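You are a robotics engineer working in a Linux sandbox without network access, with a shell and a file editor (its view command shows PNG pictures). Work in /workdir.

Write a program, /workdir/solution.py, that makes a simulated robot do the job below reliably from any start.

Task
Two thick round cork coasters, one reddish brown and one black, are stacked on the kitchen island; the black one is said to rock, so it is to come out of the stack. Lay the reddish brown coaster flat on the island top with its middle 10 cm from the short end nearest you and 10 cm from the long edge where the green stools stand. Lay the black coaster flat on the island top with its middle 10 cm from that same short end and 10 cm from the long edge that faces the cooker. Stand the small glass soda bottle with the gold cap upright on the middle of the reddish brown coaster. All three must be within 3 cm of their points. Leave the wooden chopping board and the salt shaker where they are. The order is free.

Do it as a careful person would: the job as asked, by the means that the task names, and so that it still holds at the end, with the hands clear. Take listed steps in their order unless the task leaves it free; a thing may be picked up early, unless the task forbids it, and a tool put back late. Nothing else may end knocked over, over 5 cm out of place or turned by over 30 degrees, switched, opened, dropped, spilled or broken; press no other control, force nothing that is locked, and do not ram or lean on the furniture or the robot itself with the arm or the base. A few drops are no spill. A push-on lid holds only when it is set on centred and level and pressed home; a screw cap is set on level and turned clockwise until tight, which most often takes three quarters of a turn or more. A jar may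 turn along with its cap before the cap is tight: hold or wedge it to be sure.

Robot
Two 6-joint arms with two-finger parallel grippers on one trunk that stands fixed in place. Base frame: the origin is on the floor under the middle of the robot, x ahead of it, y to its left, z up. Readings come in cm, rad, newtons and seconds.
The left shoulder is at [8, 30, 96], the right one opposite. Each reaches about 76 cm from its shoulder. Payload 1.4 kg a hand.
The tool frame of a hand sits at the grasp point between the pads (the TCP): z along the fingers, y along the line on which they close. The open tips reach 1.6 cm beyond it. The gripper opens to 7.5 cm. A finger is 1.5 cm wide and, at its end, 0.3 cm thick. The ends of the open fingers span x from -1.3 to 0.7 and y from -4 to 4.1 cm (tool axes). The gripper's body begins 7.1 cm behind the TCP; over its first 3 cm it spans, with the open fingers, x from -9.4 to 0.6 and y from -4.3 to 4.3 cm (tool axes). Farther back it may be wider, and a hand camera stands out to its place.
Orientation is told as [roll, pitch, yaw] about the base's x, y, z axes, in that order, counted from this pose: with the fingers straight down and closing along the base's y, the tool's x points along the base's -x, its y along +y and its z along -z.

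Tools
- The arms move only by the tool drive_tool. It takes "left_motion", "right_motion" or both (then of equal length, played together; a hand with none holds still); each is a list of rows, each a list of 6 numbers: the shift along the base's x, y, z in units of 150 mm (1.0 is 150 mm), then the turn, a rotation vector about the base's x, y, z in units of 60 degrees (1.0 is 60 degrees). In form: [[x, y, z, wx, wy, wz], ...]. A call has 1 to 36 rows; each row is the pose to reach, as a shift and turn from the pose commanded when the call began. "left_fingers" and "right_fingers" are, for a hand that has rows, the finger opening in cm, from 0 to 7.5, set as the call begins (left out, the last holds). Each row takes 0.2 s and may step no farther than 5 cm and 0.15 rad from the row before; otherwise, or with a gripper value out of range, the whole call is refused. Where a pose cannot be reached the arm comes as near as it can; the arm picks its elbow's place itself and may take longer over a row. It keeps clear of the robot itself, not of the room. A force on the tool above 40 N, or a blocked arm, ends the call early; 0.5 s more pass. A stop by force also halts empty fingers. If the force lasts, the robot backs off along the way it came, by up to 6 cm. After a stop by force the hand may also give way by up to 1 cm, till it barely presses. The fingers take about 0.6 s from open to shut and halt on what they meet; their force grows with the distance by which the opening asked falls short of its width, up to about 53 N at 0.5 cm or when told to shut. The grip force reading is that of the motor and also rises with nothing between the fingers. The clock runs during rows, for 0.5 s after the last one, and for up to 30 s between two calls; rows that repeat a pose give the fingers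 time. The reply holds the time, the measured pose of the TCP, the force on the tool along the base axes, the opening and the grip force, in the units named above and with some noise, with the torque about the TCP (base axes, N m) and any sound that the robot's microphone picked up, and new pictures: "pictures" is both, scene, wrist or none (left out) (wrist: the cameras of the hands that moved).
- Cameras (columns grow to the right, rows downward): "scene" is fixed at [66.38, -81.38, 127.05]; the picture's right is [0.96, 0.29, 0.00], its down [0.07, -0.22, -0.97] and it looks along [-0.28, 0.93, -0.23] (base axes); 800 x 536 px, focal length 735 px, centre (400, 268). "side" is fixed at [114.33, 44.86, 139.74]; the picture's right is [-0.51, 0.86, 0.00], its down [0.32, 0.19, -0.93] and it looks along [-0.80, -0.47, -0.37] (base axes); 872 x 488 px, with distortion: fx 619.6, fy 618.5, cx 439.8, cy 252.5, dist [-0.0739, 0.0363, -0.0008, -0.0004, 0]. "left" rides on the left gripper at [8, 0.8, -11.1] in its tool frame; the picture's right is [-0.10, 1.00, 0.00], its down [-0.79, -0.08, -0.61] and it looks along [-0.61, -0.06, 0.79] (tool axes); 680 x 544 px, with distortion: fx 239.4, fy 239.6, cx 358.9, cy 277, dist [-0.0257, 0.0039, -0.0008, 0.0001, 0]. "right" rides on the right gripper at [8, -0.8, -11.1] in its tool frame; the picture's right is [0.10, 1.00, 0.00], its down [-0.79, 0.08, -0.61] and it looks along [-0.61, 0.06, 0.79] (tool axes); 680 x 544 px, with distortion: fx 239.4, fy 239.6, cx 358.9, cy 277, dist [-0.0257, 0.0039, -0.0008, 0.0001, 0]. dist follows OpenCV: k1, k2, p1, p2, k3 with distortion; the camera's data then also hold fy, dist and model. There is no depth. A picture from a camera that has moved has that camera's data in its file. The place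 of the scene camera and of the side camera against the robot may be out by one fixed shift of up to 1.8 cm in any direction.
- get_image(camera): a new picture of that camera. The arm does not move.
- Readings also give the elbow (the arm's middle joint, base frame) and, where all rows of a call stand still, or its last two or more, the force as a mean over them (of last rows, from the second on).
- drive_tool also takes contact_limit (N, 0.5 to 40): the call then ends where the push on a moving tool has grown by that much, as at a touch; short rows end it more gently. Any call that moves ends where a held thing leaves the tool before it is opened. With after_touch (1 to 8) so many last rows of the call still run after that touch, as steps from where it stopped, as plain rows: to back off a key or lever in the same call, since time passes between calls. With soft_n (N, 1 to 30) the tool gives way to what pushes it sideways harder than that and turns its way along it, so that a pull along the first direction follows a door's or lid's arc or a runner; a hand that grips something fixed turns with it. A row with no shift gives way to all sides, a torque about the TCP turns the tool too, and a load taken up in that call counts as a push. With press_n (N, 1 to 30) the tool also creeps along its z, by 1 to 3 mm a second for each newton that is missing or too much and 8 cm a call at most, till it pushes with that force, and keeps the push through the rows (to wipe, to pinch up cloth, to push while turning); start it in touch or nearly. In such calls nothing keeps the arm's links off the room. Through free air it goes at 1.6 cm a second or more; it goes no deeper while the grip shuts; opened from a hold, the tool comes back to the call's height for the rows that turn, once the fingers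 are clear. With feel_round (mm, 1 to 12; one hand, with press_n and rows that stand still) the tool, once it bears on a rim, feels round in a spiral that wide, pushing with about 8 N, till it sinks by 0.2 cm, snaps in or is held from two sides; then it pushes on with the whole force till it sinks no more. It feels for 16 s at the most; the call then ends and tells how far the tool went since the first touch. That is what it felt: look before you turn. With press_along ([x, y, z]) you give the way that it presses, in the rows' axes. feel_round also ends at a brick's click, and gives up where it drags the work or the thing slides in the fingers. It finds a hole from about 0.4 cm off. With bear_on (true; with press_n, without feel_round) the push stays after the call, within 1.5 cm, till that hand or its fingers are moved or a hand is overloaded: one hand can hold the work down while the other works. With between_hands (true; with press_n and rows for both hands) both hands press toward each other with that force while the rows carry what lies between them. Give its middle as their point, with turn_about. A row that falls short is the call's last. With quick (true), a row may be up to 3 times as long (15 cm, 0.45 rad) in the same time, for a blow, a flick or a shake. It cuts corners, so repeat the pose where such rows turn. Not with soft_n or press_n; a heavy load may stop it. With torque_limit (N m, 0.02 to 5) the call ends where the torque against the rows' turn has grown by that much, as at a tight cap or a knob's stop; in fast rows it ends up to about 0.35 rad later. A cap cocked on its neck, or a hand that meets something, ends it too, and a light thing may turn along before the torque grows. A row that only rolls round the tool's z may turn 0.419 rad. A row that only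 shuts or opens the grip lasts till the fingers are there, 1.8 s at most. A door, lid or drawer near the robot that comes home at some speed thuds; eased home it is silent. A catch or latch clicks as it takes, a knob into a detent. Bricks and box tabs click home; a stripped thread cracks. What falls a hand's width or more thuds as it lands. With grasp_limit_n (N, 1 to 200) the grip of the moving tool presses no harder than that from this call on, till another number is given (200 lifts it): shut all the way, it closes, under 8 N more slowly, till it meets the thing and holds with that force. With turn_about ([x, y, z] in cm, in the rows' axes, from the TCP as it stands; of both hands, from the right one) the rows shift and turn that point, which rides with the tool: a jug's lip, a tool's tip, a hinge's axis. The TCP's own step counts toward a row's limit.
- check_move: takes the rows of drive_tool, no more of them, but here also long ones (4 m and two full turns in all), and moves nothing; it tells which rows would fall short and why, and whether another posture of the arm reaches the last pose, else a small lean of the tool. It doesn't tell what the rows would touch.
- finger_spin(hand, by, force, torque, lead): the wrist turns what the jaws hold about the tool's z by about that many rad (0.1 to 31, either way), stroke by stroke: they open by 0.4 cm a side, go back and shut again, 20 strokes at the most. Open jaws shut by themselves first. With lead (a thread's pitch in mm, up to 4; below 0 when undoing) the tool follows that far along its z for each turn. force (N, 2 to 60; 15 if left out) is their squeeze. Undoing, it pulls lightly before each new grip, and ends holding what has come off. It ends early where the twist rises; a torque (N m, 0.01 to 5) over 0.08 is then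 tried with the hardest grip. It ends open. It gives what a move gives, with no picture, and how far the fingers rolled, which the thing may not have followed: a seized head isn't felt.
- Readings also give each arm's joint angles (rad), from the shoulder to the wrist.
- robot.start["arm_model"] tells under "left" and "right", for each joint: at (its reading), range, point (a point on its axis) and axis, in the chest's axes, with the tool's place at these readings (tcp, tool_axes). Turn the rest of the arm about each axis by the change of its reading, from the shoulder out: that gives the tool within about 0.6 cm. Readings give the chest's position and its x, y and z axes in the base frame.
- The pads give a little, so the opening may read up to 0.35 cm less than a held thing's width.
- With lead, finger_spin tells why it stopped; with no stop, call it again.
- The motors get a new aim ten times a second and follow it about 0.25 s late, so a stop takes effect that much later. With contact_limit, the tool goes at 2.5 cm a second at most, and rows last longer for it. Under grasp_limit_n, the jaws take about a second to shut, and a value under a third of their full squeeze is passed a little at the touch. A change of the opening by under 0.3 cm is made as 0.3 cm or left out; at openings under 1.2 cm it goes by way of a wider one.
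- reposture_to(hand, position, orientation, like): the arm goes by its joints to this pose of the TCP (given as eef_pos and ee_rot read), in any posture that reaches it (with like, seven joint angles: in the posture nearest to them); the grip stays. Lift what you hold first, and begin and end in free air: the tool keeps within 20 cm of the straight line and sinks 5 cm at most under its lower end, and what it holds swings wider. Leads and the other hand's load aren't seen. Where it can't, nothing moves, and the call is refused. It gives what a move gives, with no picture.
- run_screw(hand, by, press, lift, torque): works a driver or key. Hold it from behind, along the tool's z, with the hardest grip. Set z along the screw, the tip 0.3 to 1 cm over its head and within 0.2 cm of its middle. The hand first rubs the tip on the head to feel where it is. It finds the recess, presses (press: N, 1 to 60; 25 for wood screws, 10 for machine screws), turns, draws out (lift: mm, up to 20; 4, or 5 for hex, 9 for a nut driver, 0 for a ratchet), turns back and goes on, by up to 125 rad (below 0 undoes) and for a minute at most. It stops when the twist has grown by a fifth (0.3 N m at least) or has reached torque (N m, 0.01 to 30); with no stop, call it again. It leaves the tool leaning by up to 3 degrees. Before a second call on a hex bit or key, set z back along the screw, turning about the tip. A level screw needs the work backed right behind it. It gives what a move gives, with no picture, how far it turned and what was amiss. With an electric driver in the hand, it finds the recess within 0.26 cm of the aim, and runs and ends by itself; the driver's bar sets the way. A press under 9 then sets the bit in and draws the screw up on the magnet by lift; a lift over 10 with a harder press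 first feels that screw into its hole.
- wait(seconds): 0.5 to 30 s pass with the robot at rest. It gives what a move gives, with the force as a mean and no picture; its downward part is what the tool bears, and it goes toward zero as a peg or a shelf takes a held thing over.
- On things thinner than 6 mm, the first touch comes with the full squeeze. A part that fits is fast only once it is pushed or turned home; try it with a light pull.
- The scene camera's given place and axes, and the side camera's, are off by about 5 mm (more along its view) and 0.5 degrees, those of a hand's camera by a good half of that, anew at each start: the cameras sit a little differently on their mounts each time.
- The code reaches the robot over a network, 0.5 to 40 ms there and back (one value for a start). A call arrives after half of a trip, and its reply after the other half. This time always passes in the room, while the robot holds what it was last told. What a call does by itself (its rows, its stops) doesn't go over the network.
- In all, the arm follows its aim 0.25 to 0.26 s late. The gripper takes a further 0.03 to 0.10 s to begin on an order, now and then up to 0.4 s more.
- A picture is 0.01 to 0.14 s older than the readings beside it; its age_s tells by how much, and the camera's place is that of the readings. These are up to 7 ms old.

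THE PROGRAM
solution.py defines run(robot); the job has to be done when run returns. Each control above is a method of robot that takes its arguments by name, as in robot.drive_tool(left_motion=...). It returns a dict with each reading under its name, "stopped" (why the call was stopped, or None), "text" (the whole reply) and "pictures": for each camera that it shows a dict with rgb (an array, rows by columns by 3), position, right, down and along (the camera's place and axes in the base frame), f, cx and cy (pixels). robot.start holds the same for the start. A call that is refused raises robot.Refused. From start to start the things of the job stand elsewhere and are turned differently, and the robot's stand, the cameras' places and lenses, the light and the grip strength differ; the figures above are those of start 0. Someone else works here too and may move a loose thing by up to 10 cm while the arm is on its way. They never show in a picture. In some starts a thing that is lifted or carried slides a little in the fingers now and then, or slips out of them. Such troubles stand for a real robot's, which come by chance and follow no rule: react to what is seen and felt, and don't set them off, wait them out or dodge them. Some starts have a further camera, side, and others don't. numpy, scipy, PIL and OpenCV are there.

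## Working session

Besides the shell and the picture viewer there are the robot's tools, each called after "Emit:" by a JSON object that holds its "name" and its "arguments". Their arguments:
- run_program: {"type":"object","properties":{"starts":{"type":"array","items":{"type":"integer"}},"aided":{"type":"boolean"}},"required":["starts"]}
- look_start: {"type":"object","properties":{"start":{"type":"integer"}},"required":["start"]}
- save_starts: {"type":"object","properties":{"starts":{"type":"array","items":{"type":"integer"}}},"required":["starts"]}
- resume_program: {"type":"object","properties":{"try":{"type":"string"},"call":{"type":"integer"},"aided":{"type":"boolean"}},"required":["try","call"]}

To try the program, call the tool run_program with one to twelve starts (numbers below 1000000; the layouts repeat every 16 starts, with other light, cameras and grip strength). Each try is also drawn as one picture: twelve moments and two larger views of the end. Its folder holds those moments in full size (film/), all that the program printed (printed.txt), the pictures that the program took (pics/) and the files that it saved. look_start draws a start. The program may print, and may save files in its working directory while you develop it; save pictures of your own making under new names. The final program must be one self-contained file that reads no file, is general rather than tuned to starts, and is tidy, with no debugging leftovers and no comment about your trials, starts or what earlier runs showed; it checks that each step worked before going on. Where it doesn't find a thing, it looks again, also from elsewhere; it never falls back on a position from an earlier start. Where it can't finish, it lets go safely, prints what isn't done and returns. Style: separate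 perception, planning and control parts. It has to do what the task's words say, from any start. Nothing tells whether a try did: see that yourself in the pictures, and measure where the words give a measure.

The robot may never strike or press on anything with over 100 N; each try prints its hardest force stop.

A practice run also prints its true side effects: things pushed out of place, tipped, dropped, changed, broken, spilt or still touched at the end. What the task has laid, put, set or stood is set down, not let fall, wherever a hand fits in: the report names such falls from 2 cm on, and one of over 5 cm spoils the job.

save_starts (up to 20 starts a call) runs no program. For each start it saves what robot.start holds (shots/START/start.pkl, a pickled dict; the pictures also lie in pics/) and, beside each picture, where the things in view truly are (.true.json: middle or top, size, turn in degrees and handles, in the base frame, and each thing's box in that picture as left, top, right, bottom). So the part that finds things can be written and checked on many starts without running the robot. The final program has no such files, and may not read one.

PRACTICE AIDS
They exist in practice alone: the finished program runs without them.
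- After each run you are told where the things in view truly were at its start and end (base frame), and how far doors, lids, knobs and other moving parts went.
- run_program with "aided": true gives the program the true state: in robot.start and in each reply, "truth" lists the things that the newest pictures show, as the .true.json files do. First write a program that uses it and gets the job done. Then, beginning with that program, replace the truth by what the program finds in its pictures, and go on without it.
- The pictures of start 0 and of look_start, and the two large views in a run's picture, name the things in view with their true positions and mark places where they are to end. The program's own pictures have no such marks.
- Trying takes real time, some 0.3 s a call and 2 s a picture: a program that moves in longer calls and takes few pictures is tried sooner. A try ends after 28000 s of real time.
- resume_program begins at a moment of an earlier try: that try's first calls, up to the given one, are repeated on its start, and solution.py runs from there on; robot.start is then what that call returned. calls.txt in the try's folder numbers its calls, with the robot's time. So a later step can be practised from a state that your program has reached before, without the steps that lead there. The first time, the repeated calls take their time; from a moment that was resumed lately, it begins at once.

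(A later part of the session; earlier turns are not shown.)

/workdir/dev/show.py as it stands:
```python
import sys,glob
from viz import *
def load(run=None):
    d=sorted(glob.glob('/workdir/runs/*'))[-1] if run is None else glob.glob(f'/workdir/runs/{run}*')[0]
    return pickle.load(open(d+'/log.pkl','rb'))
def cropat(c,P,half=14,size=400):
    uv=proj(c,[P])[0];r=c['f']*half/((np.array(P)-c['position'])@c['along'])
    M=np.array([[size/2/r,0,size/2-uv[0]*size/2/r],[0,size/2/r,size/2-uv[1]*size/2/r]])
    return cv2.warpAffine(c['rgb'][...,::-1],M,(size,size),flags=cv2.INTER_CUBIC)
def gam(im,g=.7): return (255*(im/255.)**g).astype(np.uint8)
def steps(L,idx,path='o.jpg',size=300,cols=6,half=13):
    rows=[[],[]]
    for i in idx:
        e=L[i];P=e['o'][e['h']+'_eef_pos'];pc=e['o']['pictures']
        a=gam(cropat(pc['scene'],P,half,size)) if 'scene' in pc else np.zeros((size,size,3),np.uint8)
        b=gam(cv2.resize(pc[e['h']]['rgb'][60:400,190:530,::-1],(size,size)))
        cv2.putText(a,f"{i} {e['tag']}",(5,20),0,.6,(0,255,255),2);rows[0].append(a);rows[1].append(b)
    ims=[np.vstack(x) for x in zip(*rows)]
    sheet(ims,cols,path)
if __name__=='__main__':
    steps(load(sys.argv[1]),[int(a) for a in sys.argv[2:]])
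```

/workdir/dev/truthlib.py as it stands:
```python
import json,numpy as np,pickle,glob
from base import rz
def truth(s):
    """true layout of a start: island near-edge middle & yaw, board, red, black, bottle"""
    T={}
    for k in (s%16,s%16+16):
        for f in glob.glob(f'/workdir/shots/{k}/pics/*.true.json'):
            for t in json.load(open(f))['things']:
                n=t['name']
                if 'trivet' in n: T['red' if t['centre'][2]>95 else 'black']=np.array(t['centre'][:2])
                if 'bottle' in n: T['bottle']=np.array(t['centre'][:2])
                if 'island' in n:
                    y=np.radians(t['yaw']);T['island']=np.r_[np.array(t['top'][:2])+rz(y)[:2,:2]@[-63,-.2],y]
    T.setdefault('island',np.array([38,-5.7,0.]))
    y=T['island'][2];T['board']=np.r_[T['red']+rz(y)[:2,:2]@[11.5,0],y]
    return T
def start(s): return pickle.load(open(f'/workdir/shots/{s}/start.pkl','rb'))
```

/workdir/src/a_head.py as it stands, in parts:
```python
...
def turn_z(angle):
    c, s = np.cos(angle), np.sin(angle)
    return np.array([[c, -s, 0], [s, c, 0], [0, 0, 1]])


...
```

```bash
cd /workdir && sed -n 280,305p src/c_vision.py; cat dev/t_cal.py dev/t_cal2.py dev/t_cal3.py dev/x4.py dev/x3.py; cat shots/0/pics/*scene*.true.json | head -80; ls shots/0/pics
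```

```text
        return slopes

    def nearest_edges(self, width):
        """For each point the offset and the strength of the best edge within about `width` px of it."""
        strength = self.strength
        peaks = (strength[:, 1:-1] >= strength[:, :-2]) & (strength[:, 1:-1] > strength[:, 2:])
        closeness = np.exp(-0.5 * ((self.offsets[1:-1] - self.position()[:, None]) / width) ** 2)
        best = np.argmax(strength[:, 1:-1] * peaks * closeness, axis=1)
        rows = np.arange(len(best))
        before, top, after = (strength[rows, best + k] for k in range(3))
        fine = np.clip(0.5 * (after - before) / np.maximum(2 * top - before - after, 1e-6), -0.5, 0.5)
        return self.offsets[best + 1] + fine, top * peaks[rows, best]


def hidden_by(body, points, eye):
    """Which points a body hides from the eye."""
    rays = eye - points
    lengths = np.linalg.norm(rays, axis=1, keepdims=True)
    nearest = np.einsum("ij,ij->i", body.pos - points, rays / lengths)[:, None]
    steps = np.clip(nearest + np.linspace(-20, 20, 41), 0.6, lengths)
    return body.gap(points[:, None] + steps[..., None] * (rays / lengths)[:, None]).min(axis=1) < 0.1


class Fit:
    """Adjusts the free poses of bodies and cameras until the bodies' edges lie on the pictures' edges."""

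from lab import *
def score(f):
    tot=0
    for c in f.contours:
        t,s=c.nearest_edges(1.5);tot+=np.sum(np.maximum(s-.2,0)*np.exp(-.5*((t-c.position())/1.5)**2))
    return tot
out=[]
for s in (0,1,3,5,6,7,8,9,11,13):
    L=pickle.load(open(f'../runs/006_start{s}/log.pkl','rb'));B=true_bodies(s)
    M={e['h']:cal_mount(e['o'],e['h']) for e in L if e['tag']=='survey'}
    rng=np.random.default_rng(0);last={}
    for e in L:
        h=e['h'];o=e['o']
        if h not in o['pictures']: continue
        v=hview(o,h,M[h],(2,2,5,4));P0=v.carrier.pose;q=read_joints(o,h);best=None
        for k in range(8):
            dq=rng.normal(0,1,6)*np.radians([1,1,1,4,3,2])*(k>0)
            if k==0 and h in last: v.carrier.pose=P0.stepped(last[h])
            else: v.carrier.pose=forward(h,q+dq)[0]
            v.carrier.expect(1,1,3,2.5);f=Fit([v],list(B.values())).search(40).search(14)
            v.carrier.expected=P0;v.carrier.spread*=3;f.refine();sc=score(f)
            if best is None or sc>best[0]: best=(sc,P0.step_to(v.carrier.pose),[f.support(b) for b in B.values()],sum(len(c.points) for c in f.contours))
        sc,d,sup,n=best
        if h not in last: last[h]=d
        out.append(dict(s=s,h=h,tag=e['tag'],q=q,d=d,sup=sup,sc=sc/n,n=n))
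pickle.dump(out,open('cal.pkl','wb'))
from lab import *
out=pickle.load(open('cal.pkl','rb'))
def J(h,q):
    P=forward(h,q)[0];return np.array([P.step_to(forward(h,q+1e-4*e)[0])/1e-4 for e in np.eye(6)]).T
W=np.r_[1/.25,1/.25,1/.25,[1/np.radians(.4)]*3]
allr=[]
for s in sorted({e['s'] for e in out}):
    for h in HANDS:
        E=[e for e in out if e['s']==s and e['h']==h and e['sc']>.12 and e['sup'][2][0]>10]
        A=np.vstack([J(h,e['q'])*W[:,None] for e in E]);b=np.concatenate([e['d']*W for e in E])
        x=np.linalg.solve(A.T@A+np.eye(6)/np.radians(5)**2,A.T@b);r=((b-A@x).reshape(-1,6)/W);r[:,3:]=np.degrees(r[:,3:]);allr.append(r)
        d=E[0]['d'];print(s,h[0],len(E),'survey',d[:3].round(1),np.degrees(d[3:]).round(1),'dq',np.degrees(x).round(1),'rms',np.sqrt((r**2).mean(0)))
print(np.vstack(allr).std(0), np.sort([e['sc'] for e in out])[:15])
from lab import *
out=pickle.load(open('cal.pkl','rb'))
for s,h in ((1,'right'),(5,'left')):
    for e in out:
        if e['s']==s and e['h']==h: print(e['tag'].ljust(16),forward(h,e['q'])[0].pos.round(0),e['q'].round(1),e['d'][:3],np.degrees(e['d'][3:]).round(1),e['sup'][2][0])
def J(h,q):
    P=forward(h,q)[0];return np.array([P.step_to(forward(h,q+1e-4*e)[0])/1e-4 for e in np.eye(6)]).T
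def feats(h,q):
    P,ch=forward(h,q);j=J(h,q);Z=np.zeros((3,3));R=P.rot
    def cr(v): return np.array([[0,-v[2],v[1]],[v[2],0,-v[0]],[-v[1],v[0],0]])
    # gravity torque about each joint
    ms=[((ch[0]+ch[1])/2,1.5),((ch[1]+ch[2])/2,1.),((ch[2]+ch[3])/2,.45),(ch[3],.4),(P.at([-4.4,0,-9]),.8)]
    piv=[ch[0],ch[0],ch[1],ch[2],ch[3],ch[3]];first=[0,0,1,2,3,4]
    tau=np.array([sum(j[3:,i]@np.cross((c-piv[i])/100,[0,0,-9.8*m]) for c,m in ms[first[i]:]) for i in range(6)])
    return dict(joint=j,toolrot=np.vstack([Z,R]),toolpos=np.vstack([R,Z]),baserot=np.vstack([-cr(P.pos-ARM_BASE[h]),np.eye(3)]),basepos=np.vstack([np.eye(3),Z]),sag=j*tau,gain=j*(q-[0,.1,2,.9,1.57,0]),worldrot=np.vstack([Z,np.eye(3)]))
G=[[e for e in out if e['s']==s and e['h']==h and e['sup'][2][0]>10] for s in sorted({e['s'] for e in out}) for h in HANDS]
F=[[feats(e['h'],e['q']) for e in E] for E in G]
names=list(F[0][0]);sizes=[F[0][0][n].shape[1] for n in names]
Phi=[np.vstack([np.hstack([f[n] for n in names]) for f in FF]) for FF in F];Y=[np.concatenate([e['d'] for e in E]) for E in G]
from scipy.optimize import minimize
s0=np.concatenate([np.full(k,.3 if 'pos' in n else .005 if n in('sag','gain') else .015) for n,k in zip(names,sizes)]+[[.2,.004]])
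def nll(x):
    s=np.exp(x);t=0
    for A,y in zip(Phi,Y):
        K=(A*s[:-2]**2)@A.T+np.diag(np.tile(np.r_[[s[-2]**2]*3,[s[-1]**2]*3],len(y)//6));c=np.linalg.cholesky(K);z=np.linalg.solve(c,y);t+=.5*z@z+np.log(np.diag(c)).sum()
    return t+.05*((x-np.log(s0))**2).sum()
r=minimize(nll,np.log(s0),method='L-BFGS-B');s=np.exp(r.x);i=0
for n,k in zip(names,sizes): print(n,s[i:i+k] if 'pos' in n else np.degrees(s[i:i+k]));i+=k
print('noise',s[-2],np.degrees(s[-1]),r.fun)
def run(robot):
    L=Arm(robot,'left');R=Arm(robot,'right')
    try:
        for A,s in ((L,1),(R,-1)):
            A.line([A.cp[0],A.cp[1],max(102,A.cp[2])],tag='up')
            A.joint([33,25*s,117],aim(-20*s,52,0),tag='survey',hold=3,pictures='wrist')
        LOG.append(dict(tag='fixed',h='left',o=robot.get_image(camera='scene')))
        LOG.append(dict(tag='fixed',h='left',o=robot.get_image(camera='side')))
        rng=np.random.default_rng(int(robot.start['pictures']['scene']['rgb'].sum()))
        for A,s in ((L,1),(R,-1)):
            n=0
            while n<5:
                p=np.array([rng.uniform(32,62),s*rng.uniform(0,35),rng.uniform(114,120)])
                az=-s*rng.uniform(-5,45);dip=rng.uniform(10,60);roll=rng.choice([-90,0,90])
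                if roll==0 and dip<35: p[2]=120
                if margin(ik(A.h,p,aim(az,dip,roll)))<.1: continue
                P=A.jpath(p,aim(az,dip,roll))
                if min(x[0][2] for x in P)<113: continue
                A.joint(p,aim(az,dip,roll),tag=f'cal {az:.0f} {dip:.0f} {roll}',hold=3,pictures='wrist');n+=1
            A.joint([33,30*s,117],aim(0,52,0),tag='back')
    finally: save()
def move_coaster(A,c,zb,az,roll,goal,az2,depth,back):
    u=np.array([np.cos(np.radians(az)),np.sin(np.radians(az)),0]);Z=np.array([0,0,1.])
    rim=np.array([c[0],c[1],zb])-8.5*u;w=6.
    A.joint(*tippose(rim-4*u+8*Z,az,15,roll,w),tag='above',fingers=w,pictures='both')
    A.line(*tippose(rim-3*u-1.1*Z,az,15,roll,w),tag='pre',step=1.5,hold=4,pictures='both')
    A.line(*tippose(rim+depth*u-1.1*Z,az,15,roll,w),tag='in',step=.6,hold=2,pictures='both')
    A.line(*tippose(rim+depth*u+.3*Z,az,8,roll,w),tag='scoop',step=.4,ang=.04,hold=2,pictures='both')
    A.grip(0,n=6,tag='shut',pictures='both')
    A.line(*tippose(rim+depth*u+3*Z,az,2,roll,2.4),tag='lift',step=.6,ang=.04,hold=2,pictures='both')
    u2=np.array([np.cos(np.radians(az2)),np.sin(np.radians(az2)),0]);rim2=np.array([goal[0],goal[1],90])-8.5*u2
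    A.line(*tippose(rim2+depth*u2+(zb-90+3)*Z,az2,2,roll,2.4),tag='carry',step=1.5,ang=.06,hold=2,pictures='both')
    A.line(*tippose(rim2+depth*u2+3*Z,az2,10,roll,2.4),tag='lower',step=.6,ang=.04,hold=2,pictures='both')
    A.grip(4,n=4,tag='loosen',pictures='both')
    A.line(*tippose(rim2+depth*u2+.8*Z,az2,25,roll,4),tag='down',step=.4,ang=.04,hold=2,pictures='both')
    p,R=tippose(rim2+(depth-.6)*u2+.6*Z,az2,40,roll,7.)
    A.line(p,R,tag='steep',step=.6,ang=.06,hold=2,pictures='both',fingers=7.)
    A.line(*tippose(rim2-3*u2+.6*Z,az2,40,roll,7.),tag='out',step=.6,hold=1,pictures='both')
    A.line(A.cp+[0,0,10],tag='up',pictures='both')
def run(robot):
    L=Arm(robot,'left');R=Arm(robot,'right')
    try:
        red,black=sorted(things(robot.start,'trivet'),key=lambda t:-t['centre'][2])
        isl=things(robot.start,'island')[0]['top']
        L.line([30.6,30,102],tag='up')
        R.line([30.6,-30,102],tag='up')
        move_coaster(L,red['centre'],95.2,-40,90,(isl[0]-53,isl[1]+24.8),-20,1.6,0)
        L.joint([36,30,115],aim(0,50,0),tag='park')
        move_coaster(R,black['centre'],92.8,5,-90,(isl[0]-53,isl[1]-25.2),20,2.3,0)
    finally: save()
{"time_s": 0.0, "things": [{"name": "cork trivet", "centre": [46.0, -5.7, 96.4], "size": [17.0, 17.0, 2.4], "yaw": -180.0, "tilt": 0, "foot_top_z": [95.2, 97.6], "box": [358, 341, 508, 415]}, {"name": "island top", "top": [101.0, -5.5, 90.0], "size": [122.0, 66.0], "yaw": 0.0}, {"name": "cork trivet", "centre": [47.0, -7.4, 94.0], "size": [17.0, 17.0, 2.4], "yaw": -180.0, "tilt": 0, "foot_top_z": [92.8, 95.2], "box": [362, 385, 514, 445]}, {"name": "amber soda bottle", "centre": [74.5, 13.6, 98.2], "size": [5.4, 5.4, 16.5], "yaw": -2.0, "tilt": 0, "foot_top_z": [90.0, 106.5], "box": [662, 266, 712, 400]}, {"name": "chopping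 board", "centre": [57.5, -5.7, 91.4], "size": [32.0, 24.0, 2.8], "yaw": 180.0, "tilt": 0, "foot_top_z": [90.0, 92.8], "box": [365, 375, 696, 516]}, {"name": "right stool seat", "centre": [65.9, 20.8, 74.7], "moves": "slides", "axis": [0.0, 0.0, 1.0], "now": 13.5, "shut_open": [0.0, 14.0], "box": [573, 343, 665, 352]}]}000_left.json
000_left.png
000_left.true.json
000_right.json
000_right.png
000_right.true.json
000_scene.json
000_scene.png
000_scene.true.json
000_side.json
000_side.png
000_side.true.json
```

View /workdir/dev/scenes0.jpg

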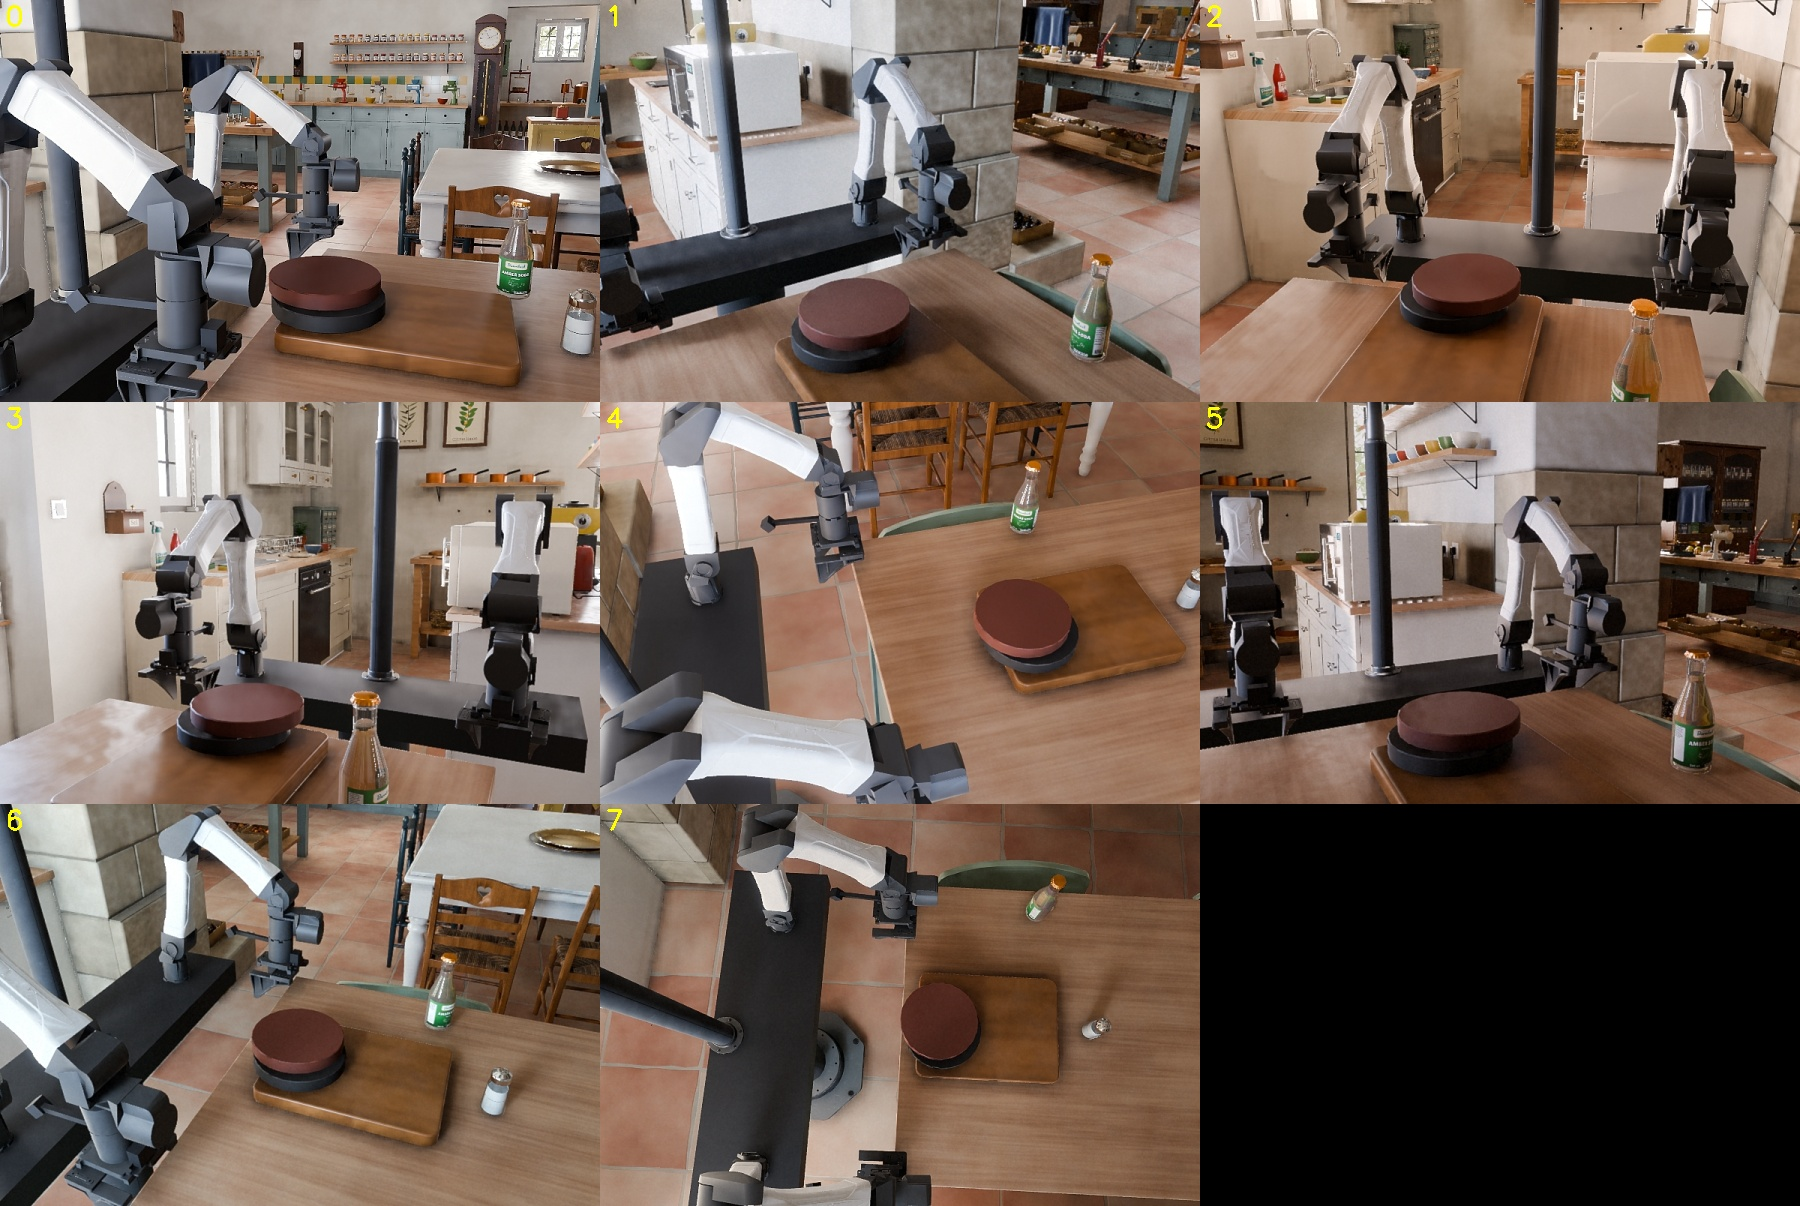

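View /workdir/start0/pics/000_scene.png

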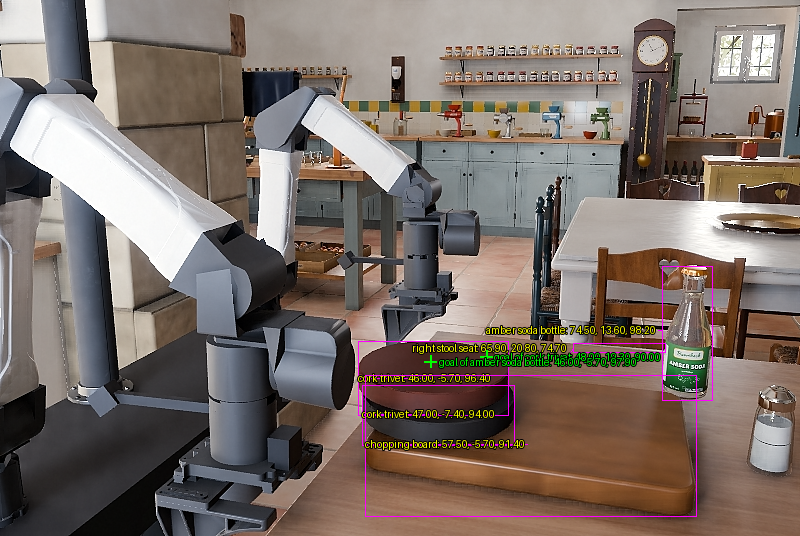

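```bash
cd /workdir/dev && cat > t_lay.py <<'E'
from lab import *
for s in range(16):
    T=truth(s);y=T['island'][2];Rz=turn_z(y)[:2,:2];n=T['island'][:2];o=start(s)
    print(s,'isl',T['island'].round(1),'red',T['red'],'bottle',T['bottle'],'goalR',n+Rz@[10,25],'goalB',n+Rz@[10,-25],'L',np.round(o['left_eef_pos']),'R',np.round(o['right_eef_pos']),list(o['pictures']))
E
python3 t_lay.py; cat ../runs/004_start12/log.txt | cut -c1-220
```

```text
0 isl [38.  -5.7  0. ] red [46.  -5.7] bottle [74.5 13.6] goalR [48.  19.3] goalB [ 48.  -30.7] L [31. 30. 88.] R [ 31. -30.  88.] ['scene', 'right', 'left', 'side']
1 isl [38.  -0.7  0. ] red [57.6 -0.7] bottle [78.1 28.8] goalR [48.  24.3] goalB [ 48.  -25.7] L [31. 30. 88.] R [ 31. -30.  88.] ['scene', 'right', 'left', 'side']
2 isl [38.  -5.7  0. ] red [45.2 -5.7] bottle [65.4 19.7] goalR [48.  19.3] goalB [ 48.  -30.7] L [31. 30. 89.] R [ 31. -30.  88.] ['scene', 'right', 'left', 'side']
3 isl [43.  -5.7  0. ] red [51.4 -5.7] bottle [66.3 16.9] goalR [53.  19.3] goalB [ 53.  -30.7] L [31. 30. 88.] R [ 31. -30.  88.] ['scene', 'right', 'left', 'side']
4 isl [38.  -0.7  0. ] red [63.8 -0.7] bottle [77.1 29.9] goalR [48.  24.3] goalB [ 48.  -25.7] L [31. 30. 88.] R [ 30. -30.  88.] ['scene', 'right', 'left', 'side']
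5 isl [38.  -5.7  0. ] red [58.6 -5.7] bottle [74.2 22.4] goalR [48.  19.3] goalB [ 48.  -30.7] L [31. 30. 89.] R [ 31. -30.  88.] ['scene', 'right', 'left', 'side']
6 isl [38.  -0.7  0. ] red [49.5  2.4] bottle [72.9 25.5] goalR [48.  24.3] goalB [ 48.  -25.7] L [31. 30. 88.] R [ 31. -30.  88.] ['scene', 'right', 'left', 'side']
7 isl [38.   4.3  0. ] red [45.7  4.3] bottle [69.2 33.8] goalR [48.  29.3] goalB [ 48.  -20.7] L [31. 30. 88.] R [ 31. -30.  88.] ['scene', 'right', 'left', 'side']
8 isl [33.  -0.7  0. ] red [58.3 -0.7] bottle [76.9 27.2] goalR [43.  24.3] goalB [ 43.  -25.7] L [ 30.  30. 103.] R [ 24. -46. 103.] ['scene', 'right', 'left', 'side']
9 isl [38.   9.3  0. ] red [53.1  9.3] bottle [76.6 31. ] goalR [48.  34.3] goalB [ 48.  -15.7] L [30. 30. 89.] R [ 31. -30.  88.] ['scene', 'right', 'left', 'side']
10 isl [33.  -0.7  0. ] red [55.8 -0.7] bottle [65.1 23.2] goalR [43.  24.3] goalB [ 43.  -25.7] L [ 31.  30. 103.] R [ 24. -46. 103.] ['scene', 'right', 'left', 'side']
11 isl [38.  -0.7  0. ] red [44.9 -0.7] bottle [65.3 26. ] goalR [48.  24.3] goalB [ 48.  -25.7] L [31. 30. 89.] R [ 31. -30.  88.] ['scene', 'right', 'left', 'side']
12 isl [38.   4.3  0. ] red [62.   4.3] bottle [68.1 31.2] goalR [48.  29.3] goalB [ 48.  -20.7] L [30. 30. 89.] R [ 31. -30.  88.] ['scene', 'right', 'left', 'side']
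13 isl [ 48.6 -16.1   0.8] red [62.3 -2.3] bottle [52.2 31.7] goalR [37.99  8.66] goalB [ 73.34 -26.7 ] L [29. 38. 89.] R [ 40. -30.  88.] ['scene', 'right', 'left', 'side']
14 isl [38.  -0.7  0. ] red [56.8 -0.7] bottle [79.7 25.7] goalR [48.  24.3] goalB [ 48.  -25.7] L [31. 30. 88.] R [ 31. -30.  88.] ['scene', 'right', 'left', 'side']
15 isl [38.  -0.7  0. ] red [60.5 -0.7] bottle [79.5 30.3] goalR [48.  24.3] goalB [ 48.  -25.7] L [31. 30. 88.] R [ 31. -30.  88.] ['scene', 'right', 'left', 'side']
up t=1.6 l p=[ 30.47  30.06 101.89] e=[-0.13  0.06 -0.11] r=[0.  0.2 0. ] f=[-3.1 -0.9 -3.4] w=7.5 g=0.1  
up t=3.1 r p=[ 30.39 -29.88 101.52] e=[-0.21  0.12 -0.48] r=[-0.   0.4  0. ] f=[-1.5 -0.1 -2.9] w=7.5 g=0.0  
above t=7.6 l p=[ 51.9   13.02 106.22] e=[ 0.06  0.19 -0.29] r=[0.  0.7 0.3] f=[ 4.1 -1.5  1.4] w=6.01 g=0.1  [([62.0, 4.3, 96.4], 0), ([63.0, 2.6, 94.0], 0), ([68.1, 31.2, 98.2], 0)]
pre t=10.3 l p=[52.8  12.44 97.82] e=[0.2  0.25 0.41] r=[-0.3 -0.2  0.2] f=[0.2 1.2 2.1] w=6.01 g=0.1  [([62.0, 4.3, 96.4], 0), ([63.0, 2.6, 94.0], 0), ([68.1, 31.2, 98.2], 0)]
in t=12.9 l p=[56.03  9.42 97.71] e=[-0.1   0.19  0.3 ] r=[-0.1 -0.8 -0.2] f=[-3.   2.6  0.7] w=6.01 g=0.2  [([62.6, 3.8, 96.4], 0), ([63.1, 2.5, 94.0], 0), ([68.1, 31.2, 98.2], 0)]
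scoop t=14.6 l p=[55.89  9.56 99.08] e=[0.07 0.07 0.39] r=[-0.  -0.5  0.1] f=[-0.1 -0.6  2.3] w=6.01 g=0.1  [([62.7, 3.7, 96.4], 0), ([63.1, 2.5, 94.0], 0), ([68.1, 31.2, 98.2], 0)]
shut t=16.8 l p=[55.87  9.5  99.05] e=[0.05 0.01 0.36] r=[-0.  -0.5  0.1] f=[0.8 0.7 0.7] w=0.0 g=43.5  [([62.7, 3.7, 96.4], 0), ([63.1, 2.5, 94.0], 0), ([68.1, 31.2, 98.2], 0)]
lift t=18.3 l p=[55.48  9.71 99.84] e=[-0.04 -0.03  0.38] r=[ 0.2 -0.4 -0. ] f=[ 0.5 -1.2  2.4] w=0.0 g=44.2  [([62.7, 3.7, 96.4], 0), ([63.1, 2.5, 94.0], 0), ([68.1, 31.2, 98.2], 0)]
carry t=23.1 l p=[40.34 32.28 99.59] e=[0.29 0.09 0.13] r=[ 0.  -0.4 -0. ] f=[ 2.  -0.1 -1.9] w=0.0 g=43.9  [([62.7, 3.7, 96.4], 0), ([63.1, 2.5, 94.0], 0), ([68.1, 31.2, 98.2], 0)]
lower t=25.8 l p=[40.32 32.18 94.57] e=[0.09 0.05 0.11] r=[-0.5 -0.2 -0.1] f=[ 0.3  0.3 -0.8] w=0.0 g=44.3  [([62.7, 3.7, 96.4], 0), ([63.1, 2.5, 94.0], 0), ([68.1, 31.2, 98.2], 0)]
loosen t=27.7 l p=[40.27 32.18 94.55] e=[0.04 0.05 0.09] r=[-0.1 -0.1 -0.1] f=[ 1.1 -0.1 -1.4] w=4.0 g=0.0  [([62.7, 3.7, 96.4], 0), ([63.1, 2.5, 94.0], 0), ([68.1, 31.2, 98.2], 0)]
down t=30.1 l p=[40.76 31.95 93.02] e=[-0.19  0.08 -0.27] r=[-0.5  0.1 -0.2] f=[-0.1  1.8 -2. ] w=4.0 g=0.1  [([62.7, 3.7, 96.4], 0), ([63.1, 2.5, 94.0], 0), ([68.1, 31.2, 98.2], 0)]
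steep t=32.0 l p=[41.78 31.51 94.23] e=[-0.13 -0.   -0.08] r=[-0.6 -0.4  0.1] f=[-2.2  0.8 -0.8] w=6.99 g=0.1  [([62.7, 3.7, 96.4], 0), ([63.1, 2.5, 94.0], 0), ([68.1, 31.2, 98.2], 0)]
out t=34.2 l p=[38.41 33.05 94.65] e=[0.25 0.17 0.34] r=[ 0.  -0.8  0.4] f=[ 2.6 -1.6  0. ] w=6.99 g=0.0  [([62.7, 3.7, 96.4], 0), ([63.1, 2.5, 94.0], 0), ([68.1, 31.2, 98.2], 0)]
up t=35.5 l p=[ 38.25  33.   104.07] e=[ 0.09  0.12 -0.24] r=[-0.1 -0.2  0.2] f=[-1.9  0.6 -3.2] w=6.99 g=0.1  [([62.7, 3.7, 96.4], 0), ([63.1, 2.5, 94.0], 0), ([68.1, 31.2, 98.2], 0)]
park t=39.1 l p=[ 35.94  30.01 114.98] e=[-0.06  0.01 -0.02] r=[-0.1 -0.3 -0.3] f=[-1.7  1.  -1.4] w=6.99 g=0.1  
above t=43.6 r p=[ 49.87   1.45 104.66] e=[0.09 0.01 0.55] r=[ 0.6  0.2 -0. ] f=[-0.4 -0.9  1.6] w=6.01 g=0.2  [([62.7, 3.7, 96.4], 0), ([63.1, 2.5, 94.0], 0), ([68.1, 31.2, 98.2], 0)]
pre t=46.3 r p=[50.71  1.57 95.57] e=[-0.07  0.04  0.56] r=[ 0.7 -0.5 -0.1] f=[-0.9  0.   0.5] w=6.01 g=0.1  [([62.7, 3.7, 96.4], 0), ([63.1, 2.5, 94.0], 0), ([68.1, 31.2, 98.2], 0)]
in t=49.1 r p=[55.83  1.93 95.5 ] e=[-0.23 -0.06  0.49] r=[ 0.9 -0.6 -0.2] f=[-3.7 -3.9  0.3] w=6.01 g=0.0  [([62.7, 3.7, 96.4], 0), ([63.1, 2.5, 94.0], 0), ([68.1, 31.2, 98.2], 0)]
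scoop t=50.8 r p=[55.73  1.94 96.22] e=[ 0.07 -0.02 -0.07] r=[-0.1  0.6  0.2] f=[ 0.7  0.  -0.1] w=6.01 g=1.1  [([62.9, 3.6, 96.5], 1), ([63.2, 2.4, 94.1], 1), ([68.1, 31.2, 98.2], 0)]
shut t=57.3 r p=[55.78  2.01 97.08] e=[0.12 0.05 0.79] r=[ 1.3 -1.3 -0.1] f=[-0.7 -2.   0.4] w=4.68 g=57.2  [([63.0, 3.6, 97.3], 5), ([63.5, 2.5, 94.8], 6), ([68.1, 31.2, 98.2], 0)]
lift t=58.9 r p=[55.44  1.83 96.5 ] e=[ 0.17 -0.09 -0.56] r=[-0.4  1.3  0.4] f=[0.9 1.4 1.4] w=4.68 g=56.9  [([62.7, 3.5, 96.9], 3), ([63.4, 2.3, 94.5], 3), ([68.1, 31.2, 98.2], 0)]
carry t=63.8 r p=[ 40.64 -23.26  94.93] e=[-0.07  0.09 -2.13] r=[-0.7  4.1 -0.4] f=[ 2.5  1.7 -2.8] w=4.68 g=56.8  [([47.7, -19.9, 94.8], 6), ([48.6, -20.8, 92.2], 7), ([68.1, 31.2, 98.2], 0)]
lower t=65.8 r p=[ 40.93 -23.27  95.24] e=[0.04 0.02 0.78] r=[ 0.5 -1.7 -0. ] f=[-1.   0.  -2.6] w=4.68 g=57.2  [([48.0, -19.8, 95.0], 8), ([48.8, -20.8, 92.4], 9), ([68.1, 31.2, 98.2], 0)]
loosen t=71.9 r p=[ 40.95 -23.27  95.19] e=[0.06 0.02 0.73] r=[ 0.5 -1.6 -0. ] f=[-0.6  0.6 -1.4] w=4.68 g=57.1  [([48.0, -19.8, 94.9], 8), ([48.8, -20.8, 92.4], 8), ([68.1, 31.2, 98.2], 0)]
down t=74.3 r p=[ 42.88 -22.69  97.03] e=[1.27 0.34 3.74] r=[ 1.9 -8.5  0.3] f=[-0.9  0.2  0.8] w=4.68 g=57.5  [([49.9, -19.2, 95.9], 15), ([50.3, -20.4, 93.4], 16), ([68.1, 31.2, 98.2], 0)]
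steep t=76.2 r p=[ 42.46 -22.74  94.4 ] e=[-0.11 -0.06  0.09] r=[ 0.3 -0.4  0.2] f=[-3.9 -1.7 -0.8] w=6.98 g=0.0  [([50.2, -18.9, 93.6], 0), ([49.6, -20.6, 91.2], 0), ([68.1, 31.2, 98.2], 0)]
out t=78.6 r p=[ 38.46 -24.27  94.64] e=[0.3  0.01 0.33] r=[ 0.1 -0.4 -0.1] f=[ 2.3  1.2 -0.3] w=6.98 g=0.1  [([50.2, -18.9, 93.6], 0), ([49.6, -20.6, 91.2], 0), ([68.1, 31.2, 98.2], 0)]
up t=79.9 r p=[ 38.14 -24.4  103.8 ] e=[-0.02 -0.12 -0.51] r=[-0.1  0.5 -0.1] f=[-1.3 -0.1 -4.2] w=6.98 g=0.0  [([50.2, -18.9, 93.6], 0), ([49.6, -20.6, 91.2], 0), ([68.1, 31.2, 98.2], 0)]
```

```bash
cd /workdir/dev && python3 show.py 004 18 19 20 21 22 23 24 25 26 27 28 29
```

```text
Traceback (most recent call last):
  File "/workdir/dev/show.py", line 21, in <module>
    steps(load(sys.argv[1]),[int(a) for a in sys.argv[2:]])
    ~~~~~^^^^^^^^^^^^^^^^^^^^^^^^^^^^^^^^^^^^^^^^^^^^^^^^^^
  File "/workdir/dev/show.py", line 14, in steps
    e=L[i];P=e['o'][e['h']+'_eef_pos'];pc=e['o']['pictures']
      ~^^^
IndexError: list index out of range
```

View /workdir/dev/o.jpg

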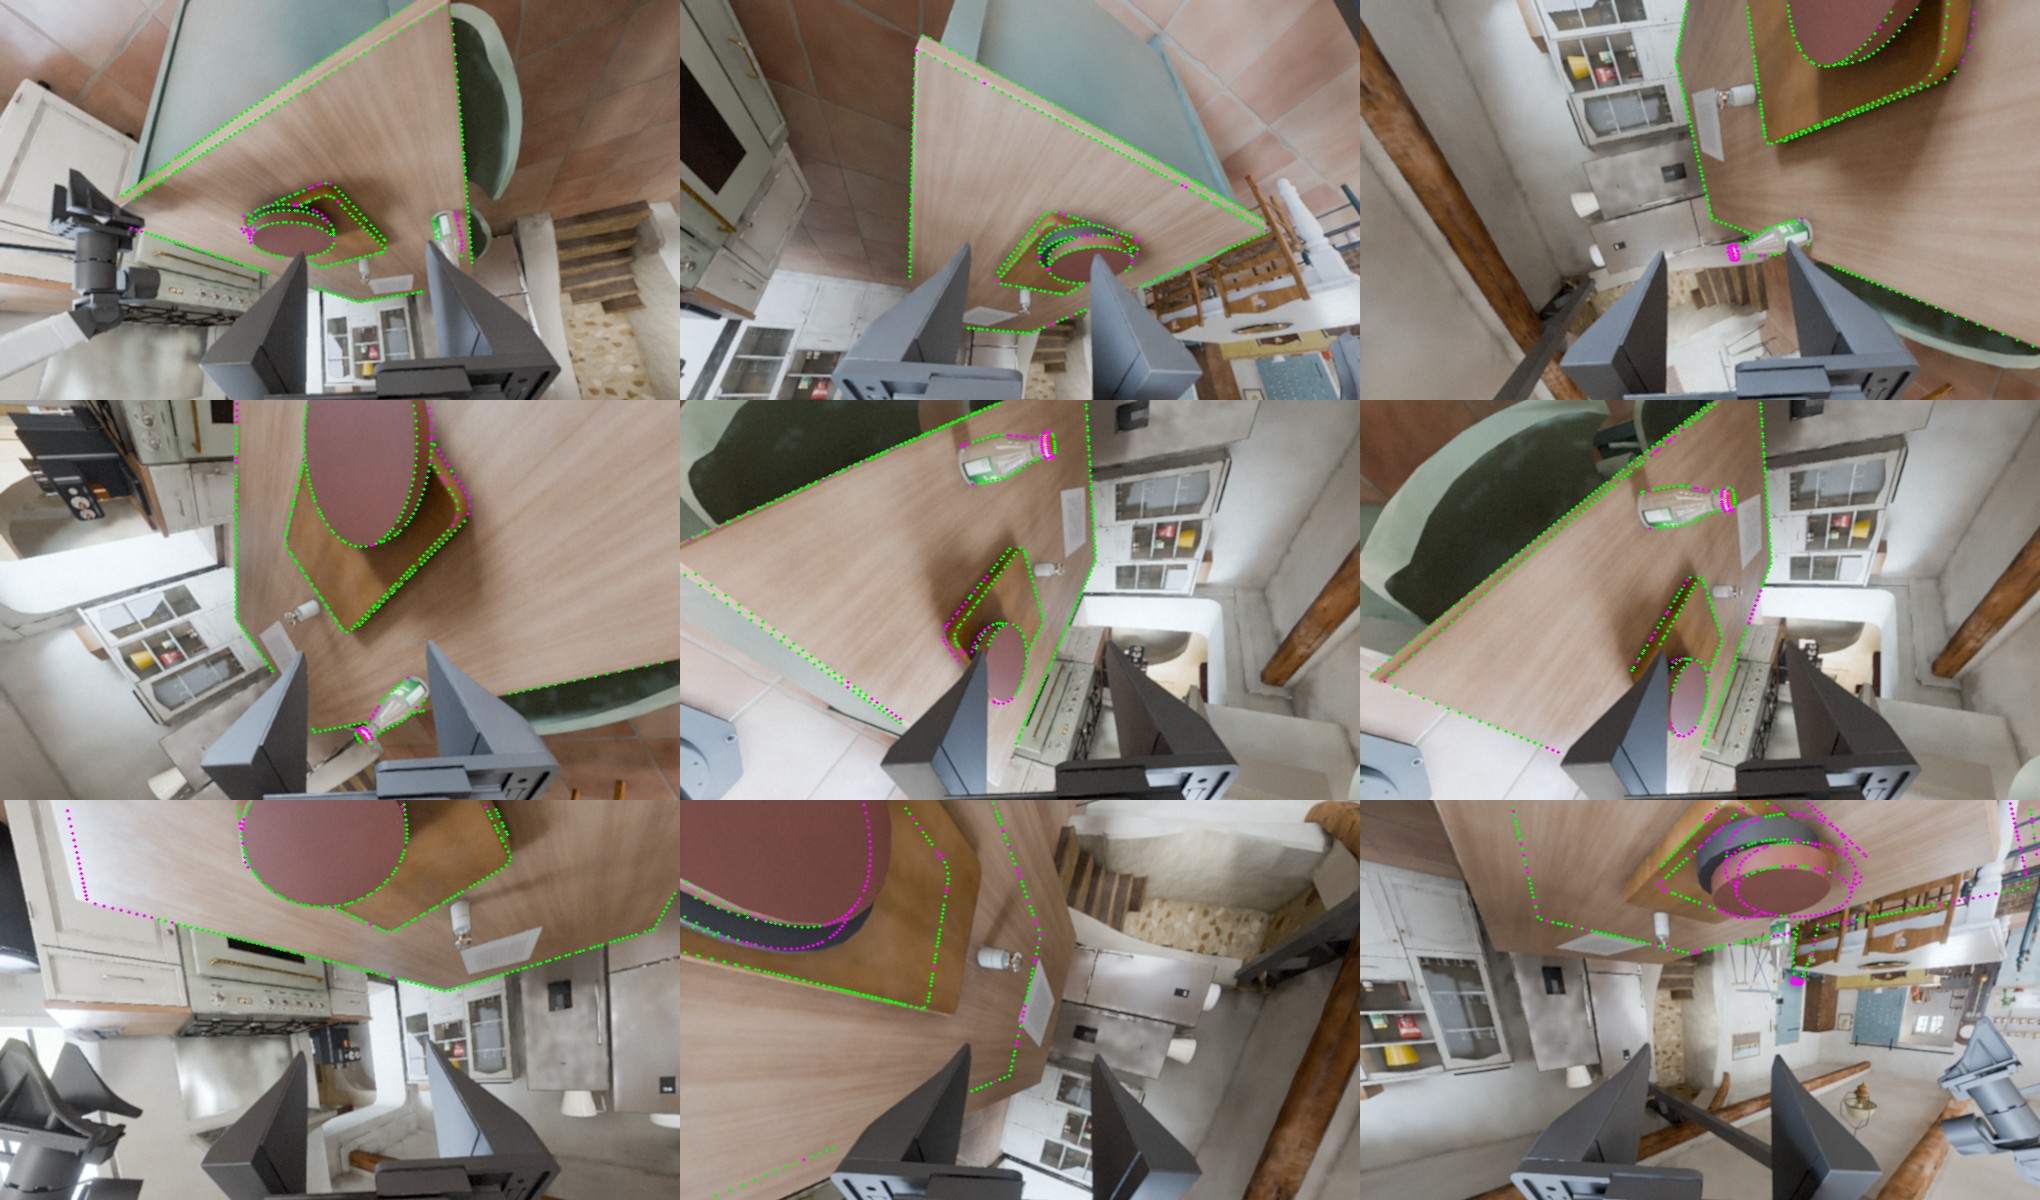

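```bash
cd /workdir/dev && python3 show.py 004 2 3 4 5 6 7 15 16 17 18 19 20 21 22 23 24 25 26
```

```text
Traceback (most recent call last):
  File "/workdir/dev/show.py", line 21, in <module>
    steps(load(sys.argv[1]),[int(a) for a in sys.argv[2:]])
    ~~~~~^^^^^^^^^^^^^^^^^^^^^^^^^^^^^^^^^^^^^^^^^^^^^^^^^^
  File "/workdir/dev/show.py", line 16, in steps
    b=gam(cv2.resize(pc[e['h']]['rgb'][60:400,190:530,::-1],(size,size)))
                     ~~^^^^^^^^
KeyError: 'left'
```

View /workdir/dev/o.jpg

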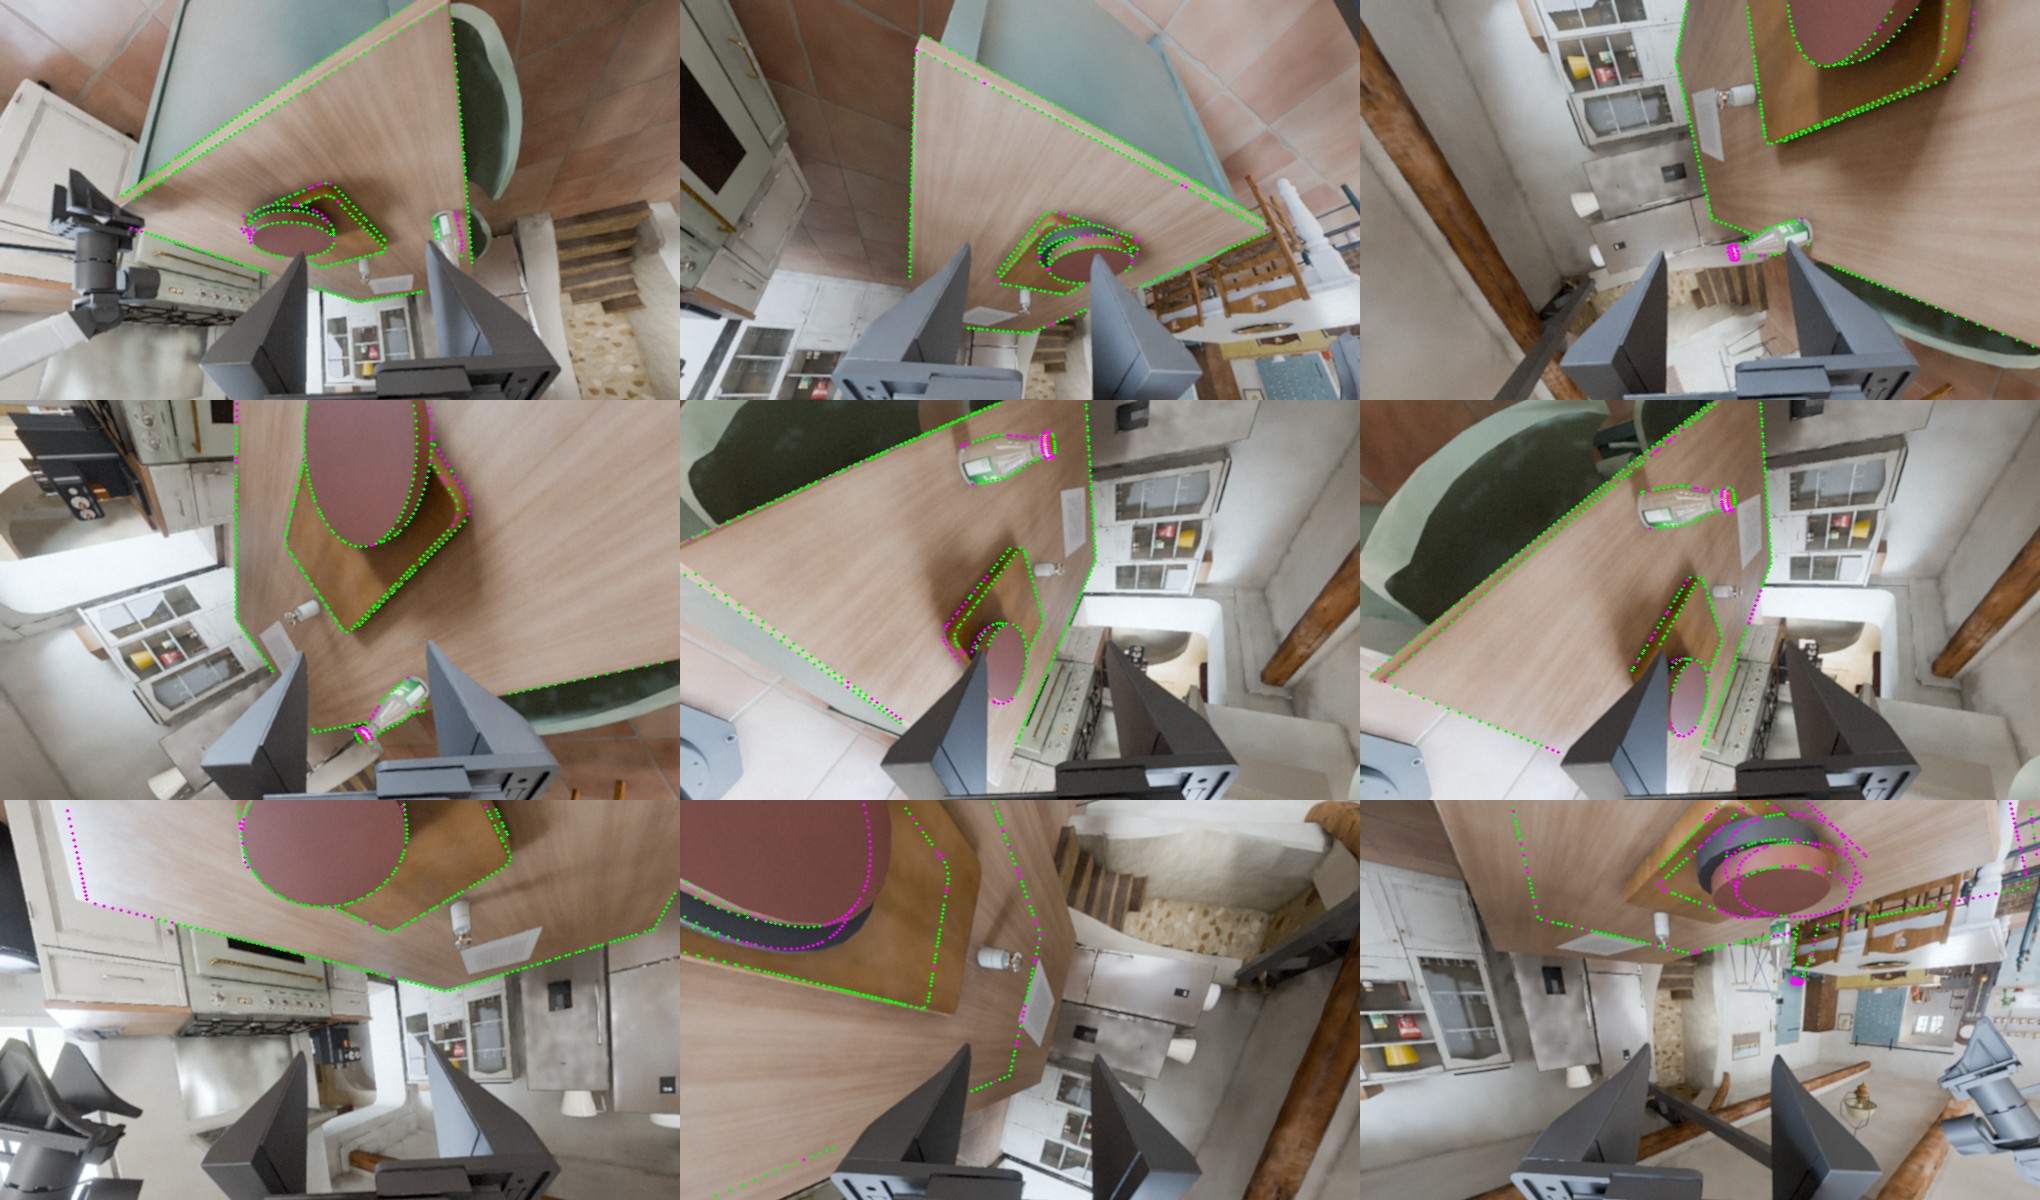

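```bash
cd /workdir/dev && python3 show.py 004 3 4 5 6 10 11 16 17 18 19 20 21 22 23 24 25 26 27 && echo ok
```

```text
ok
```

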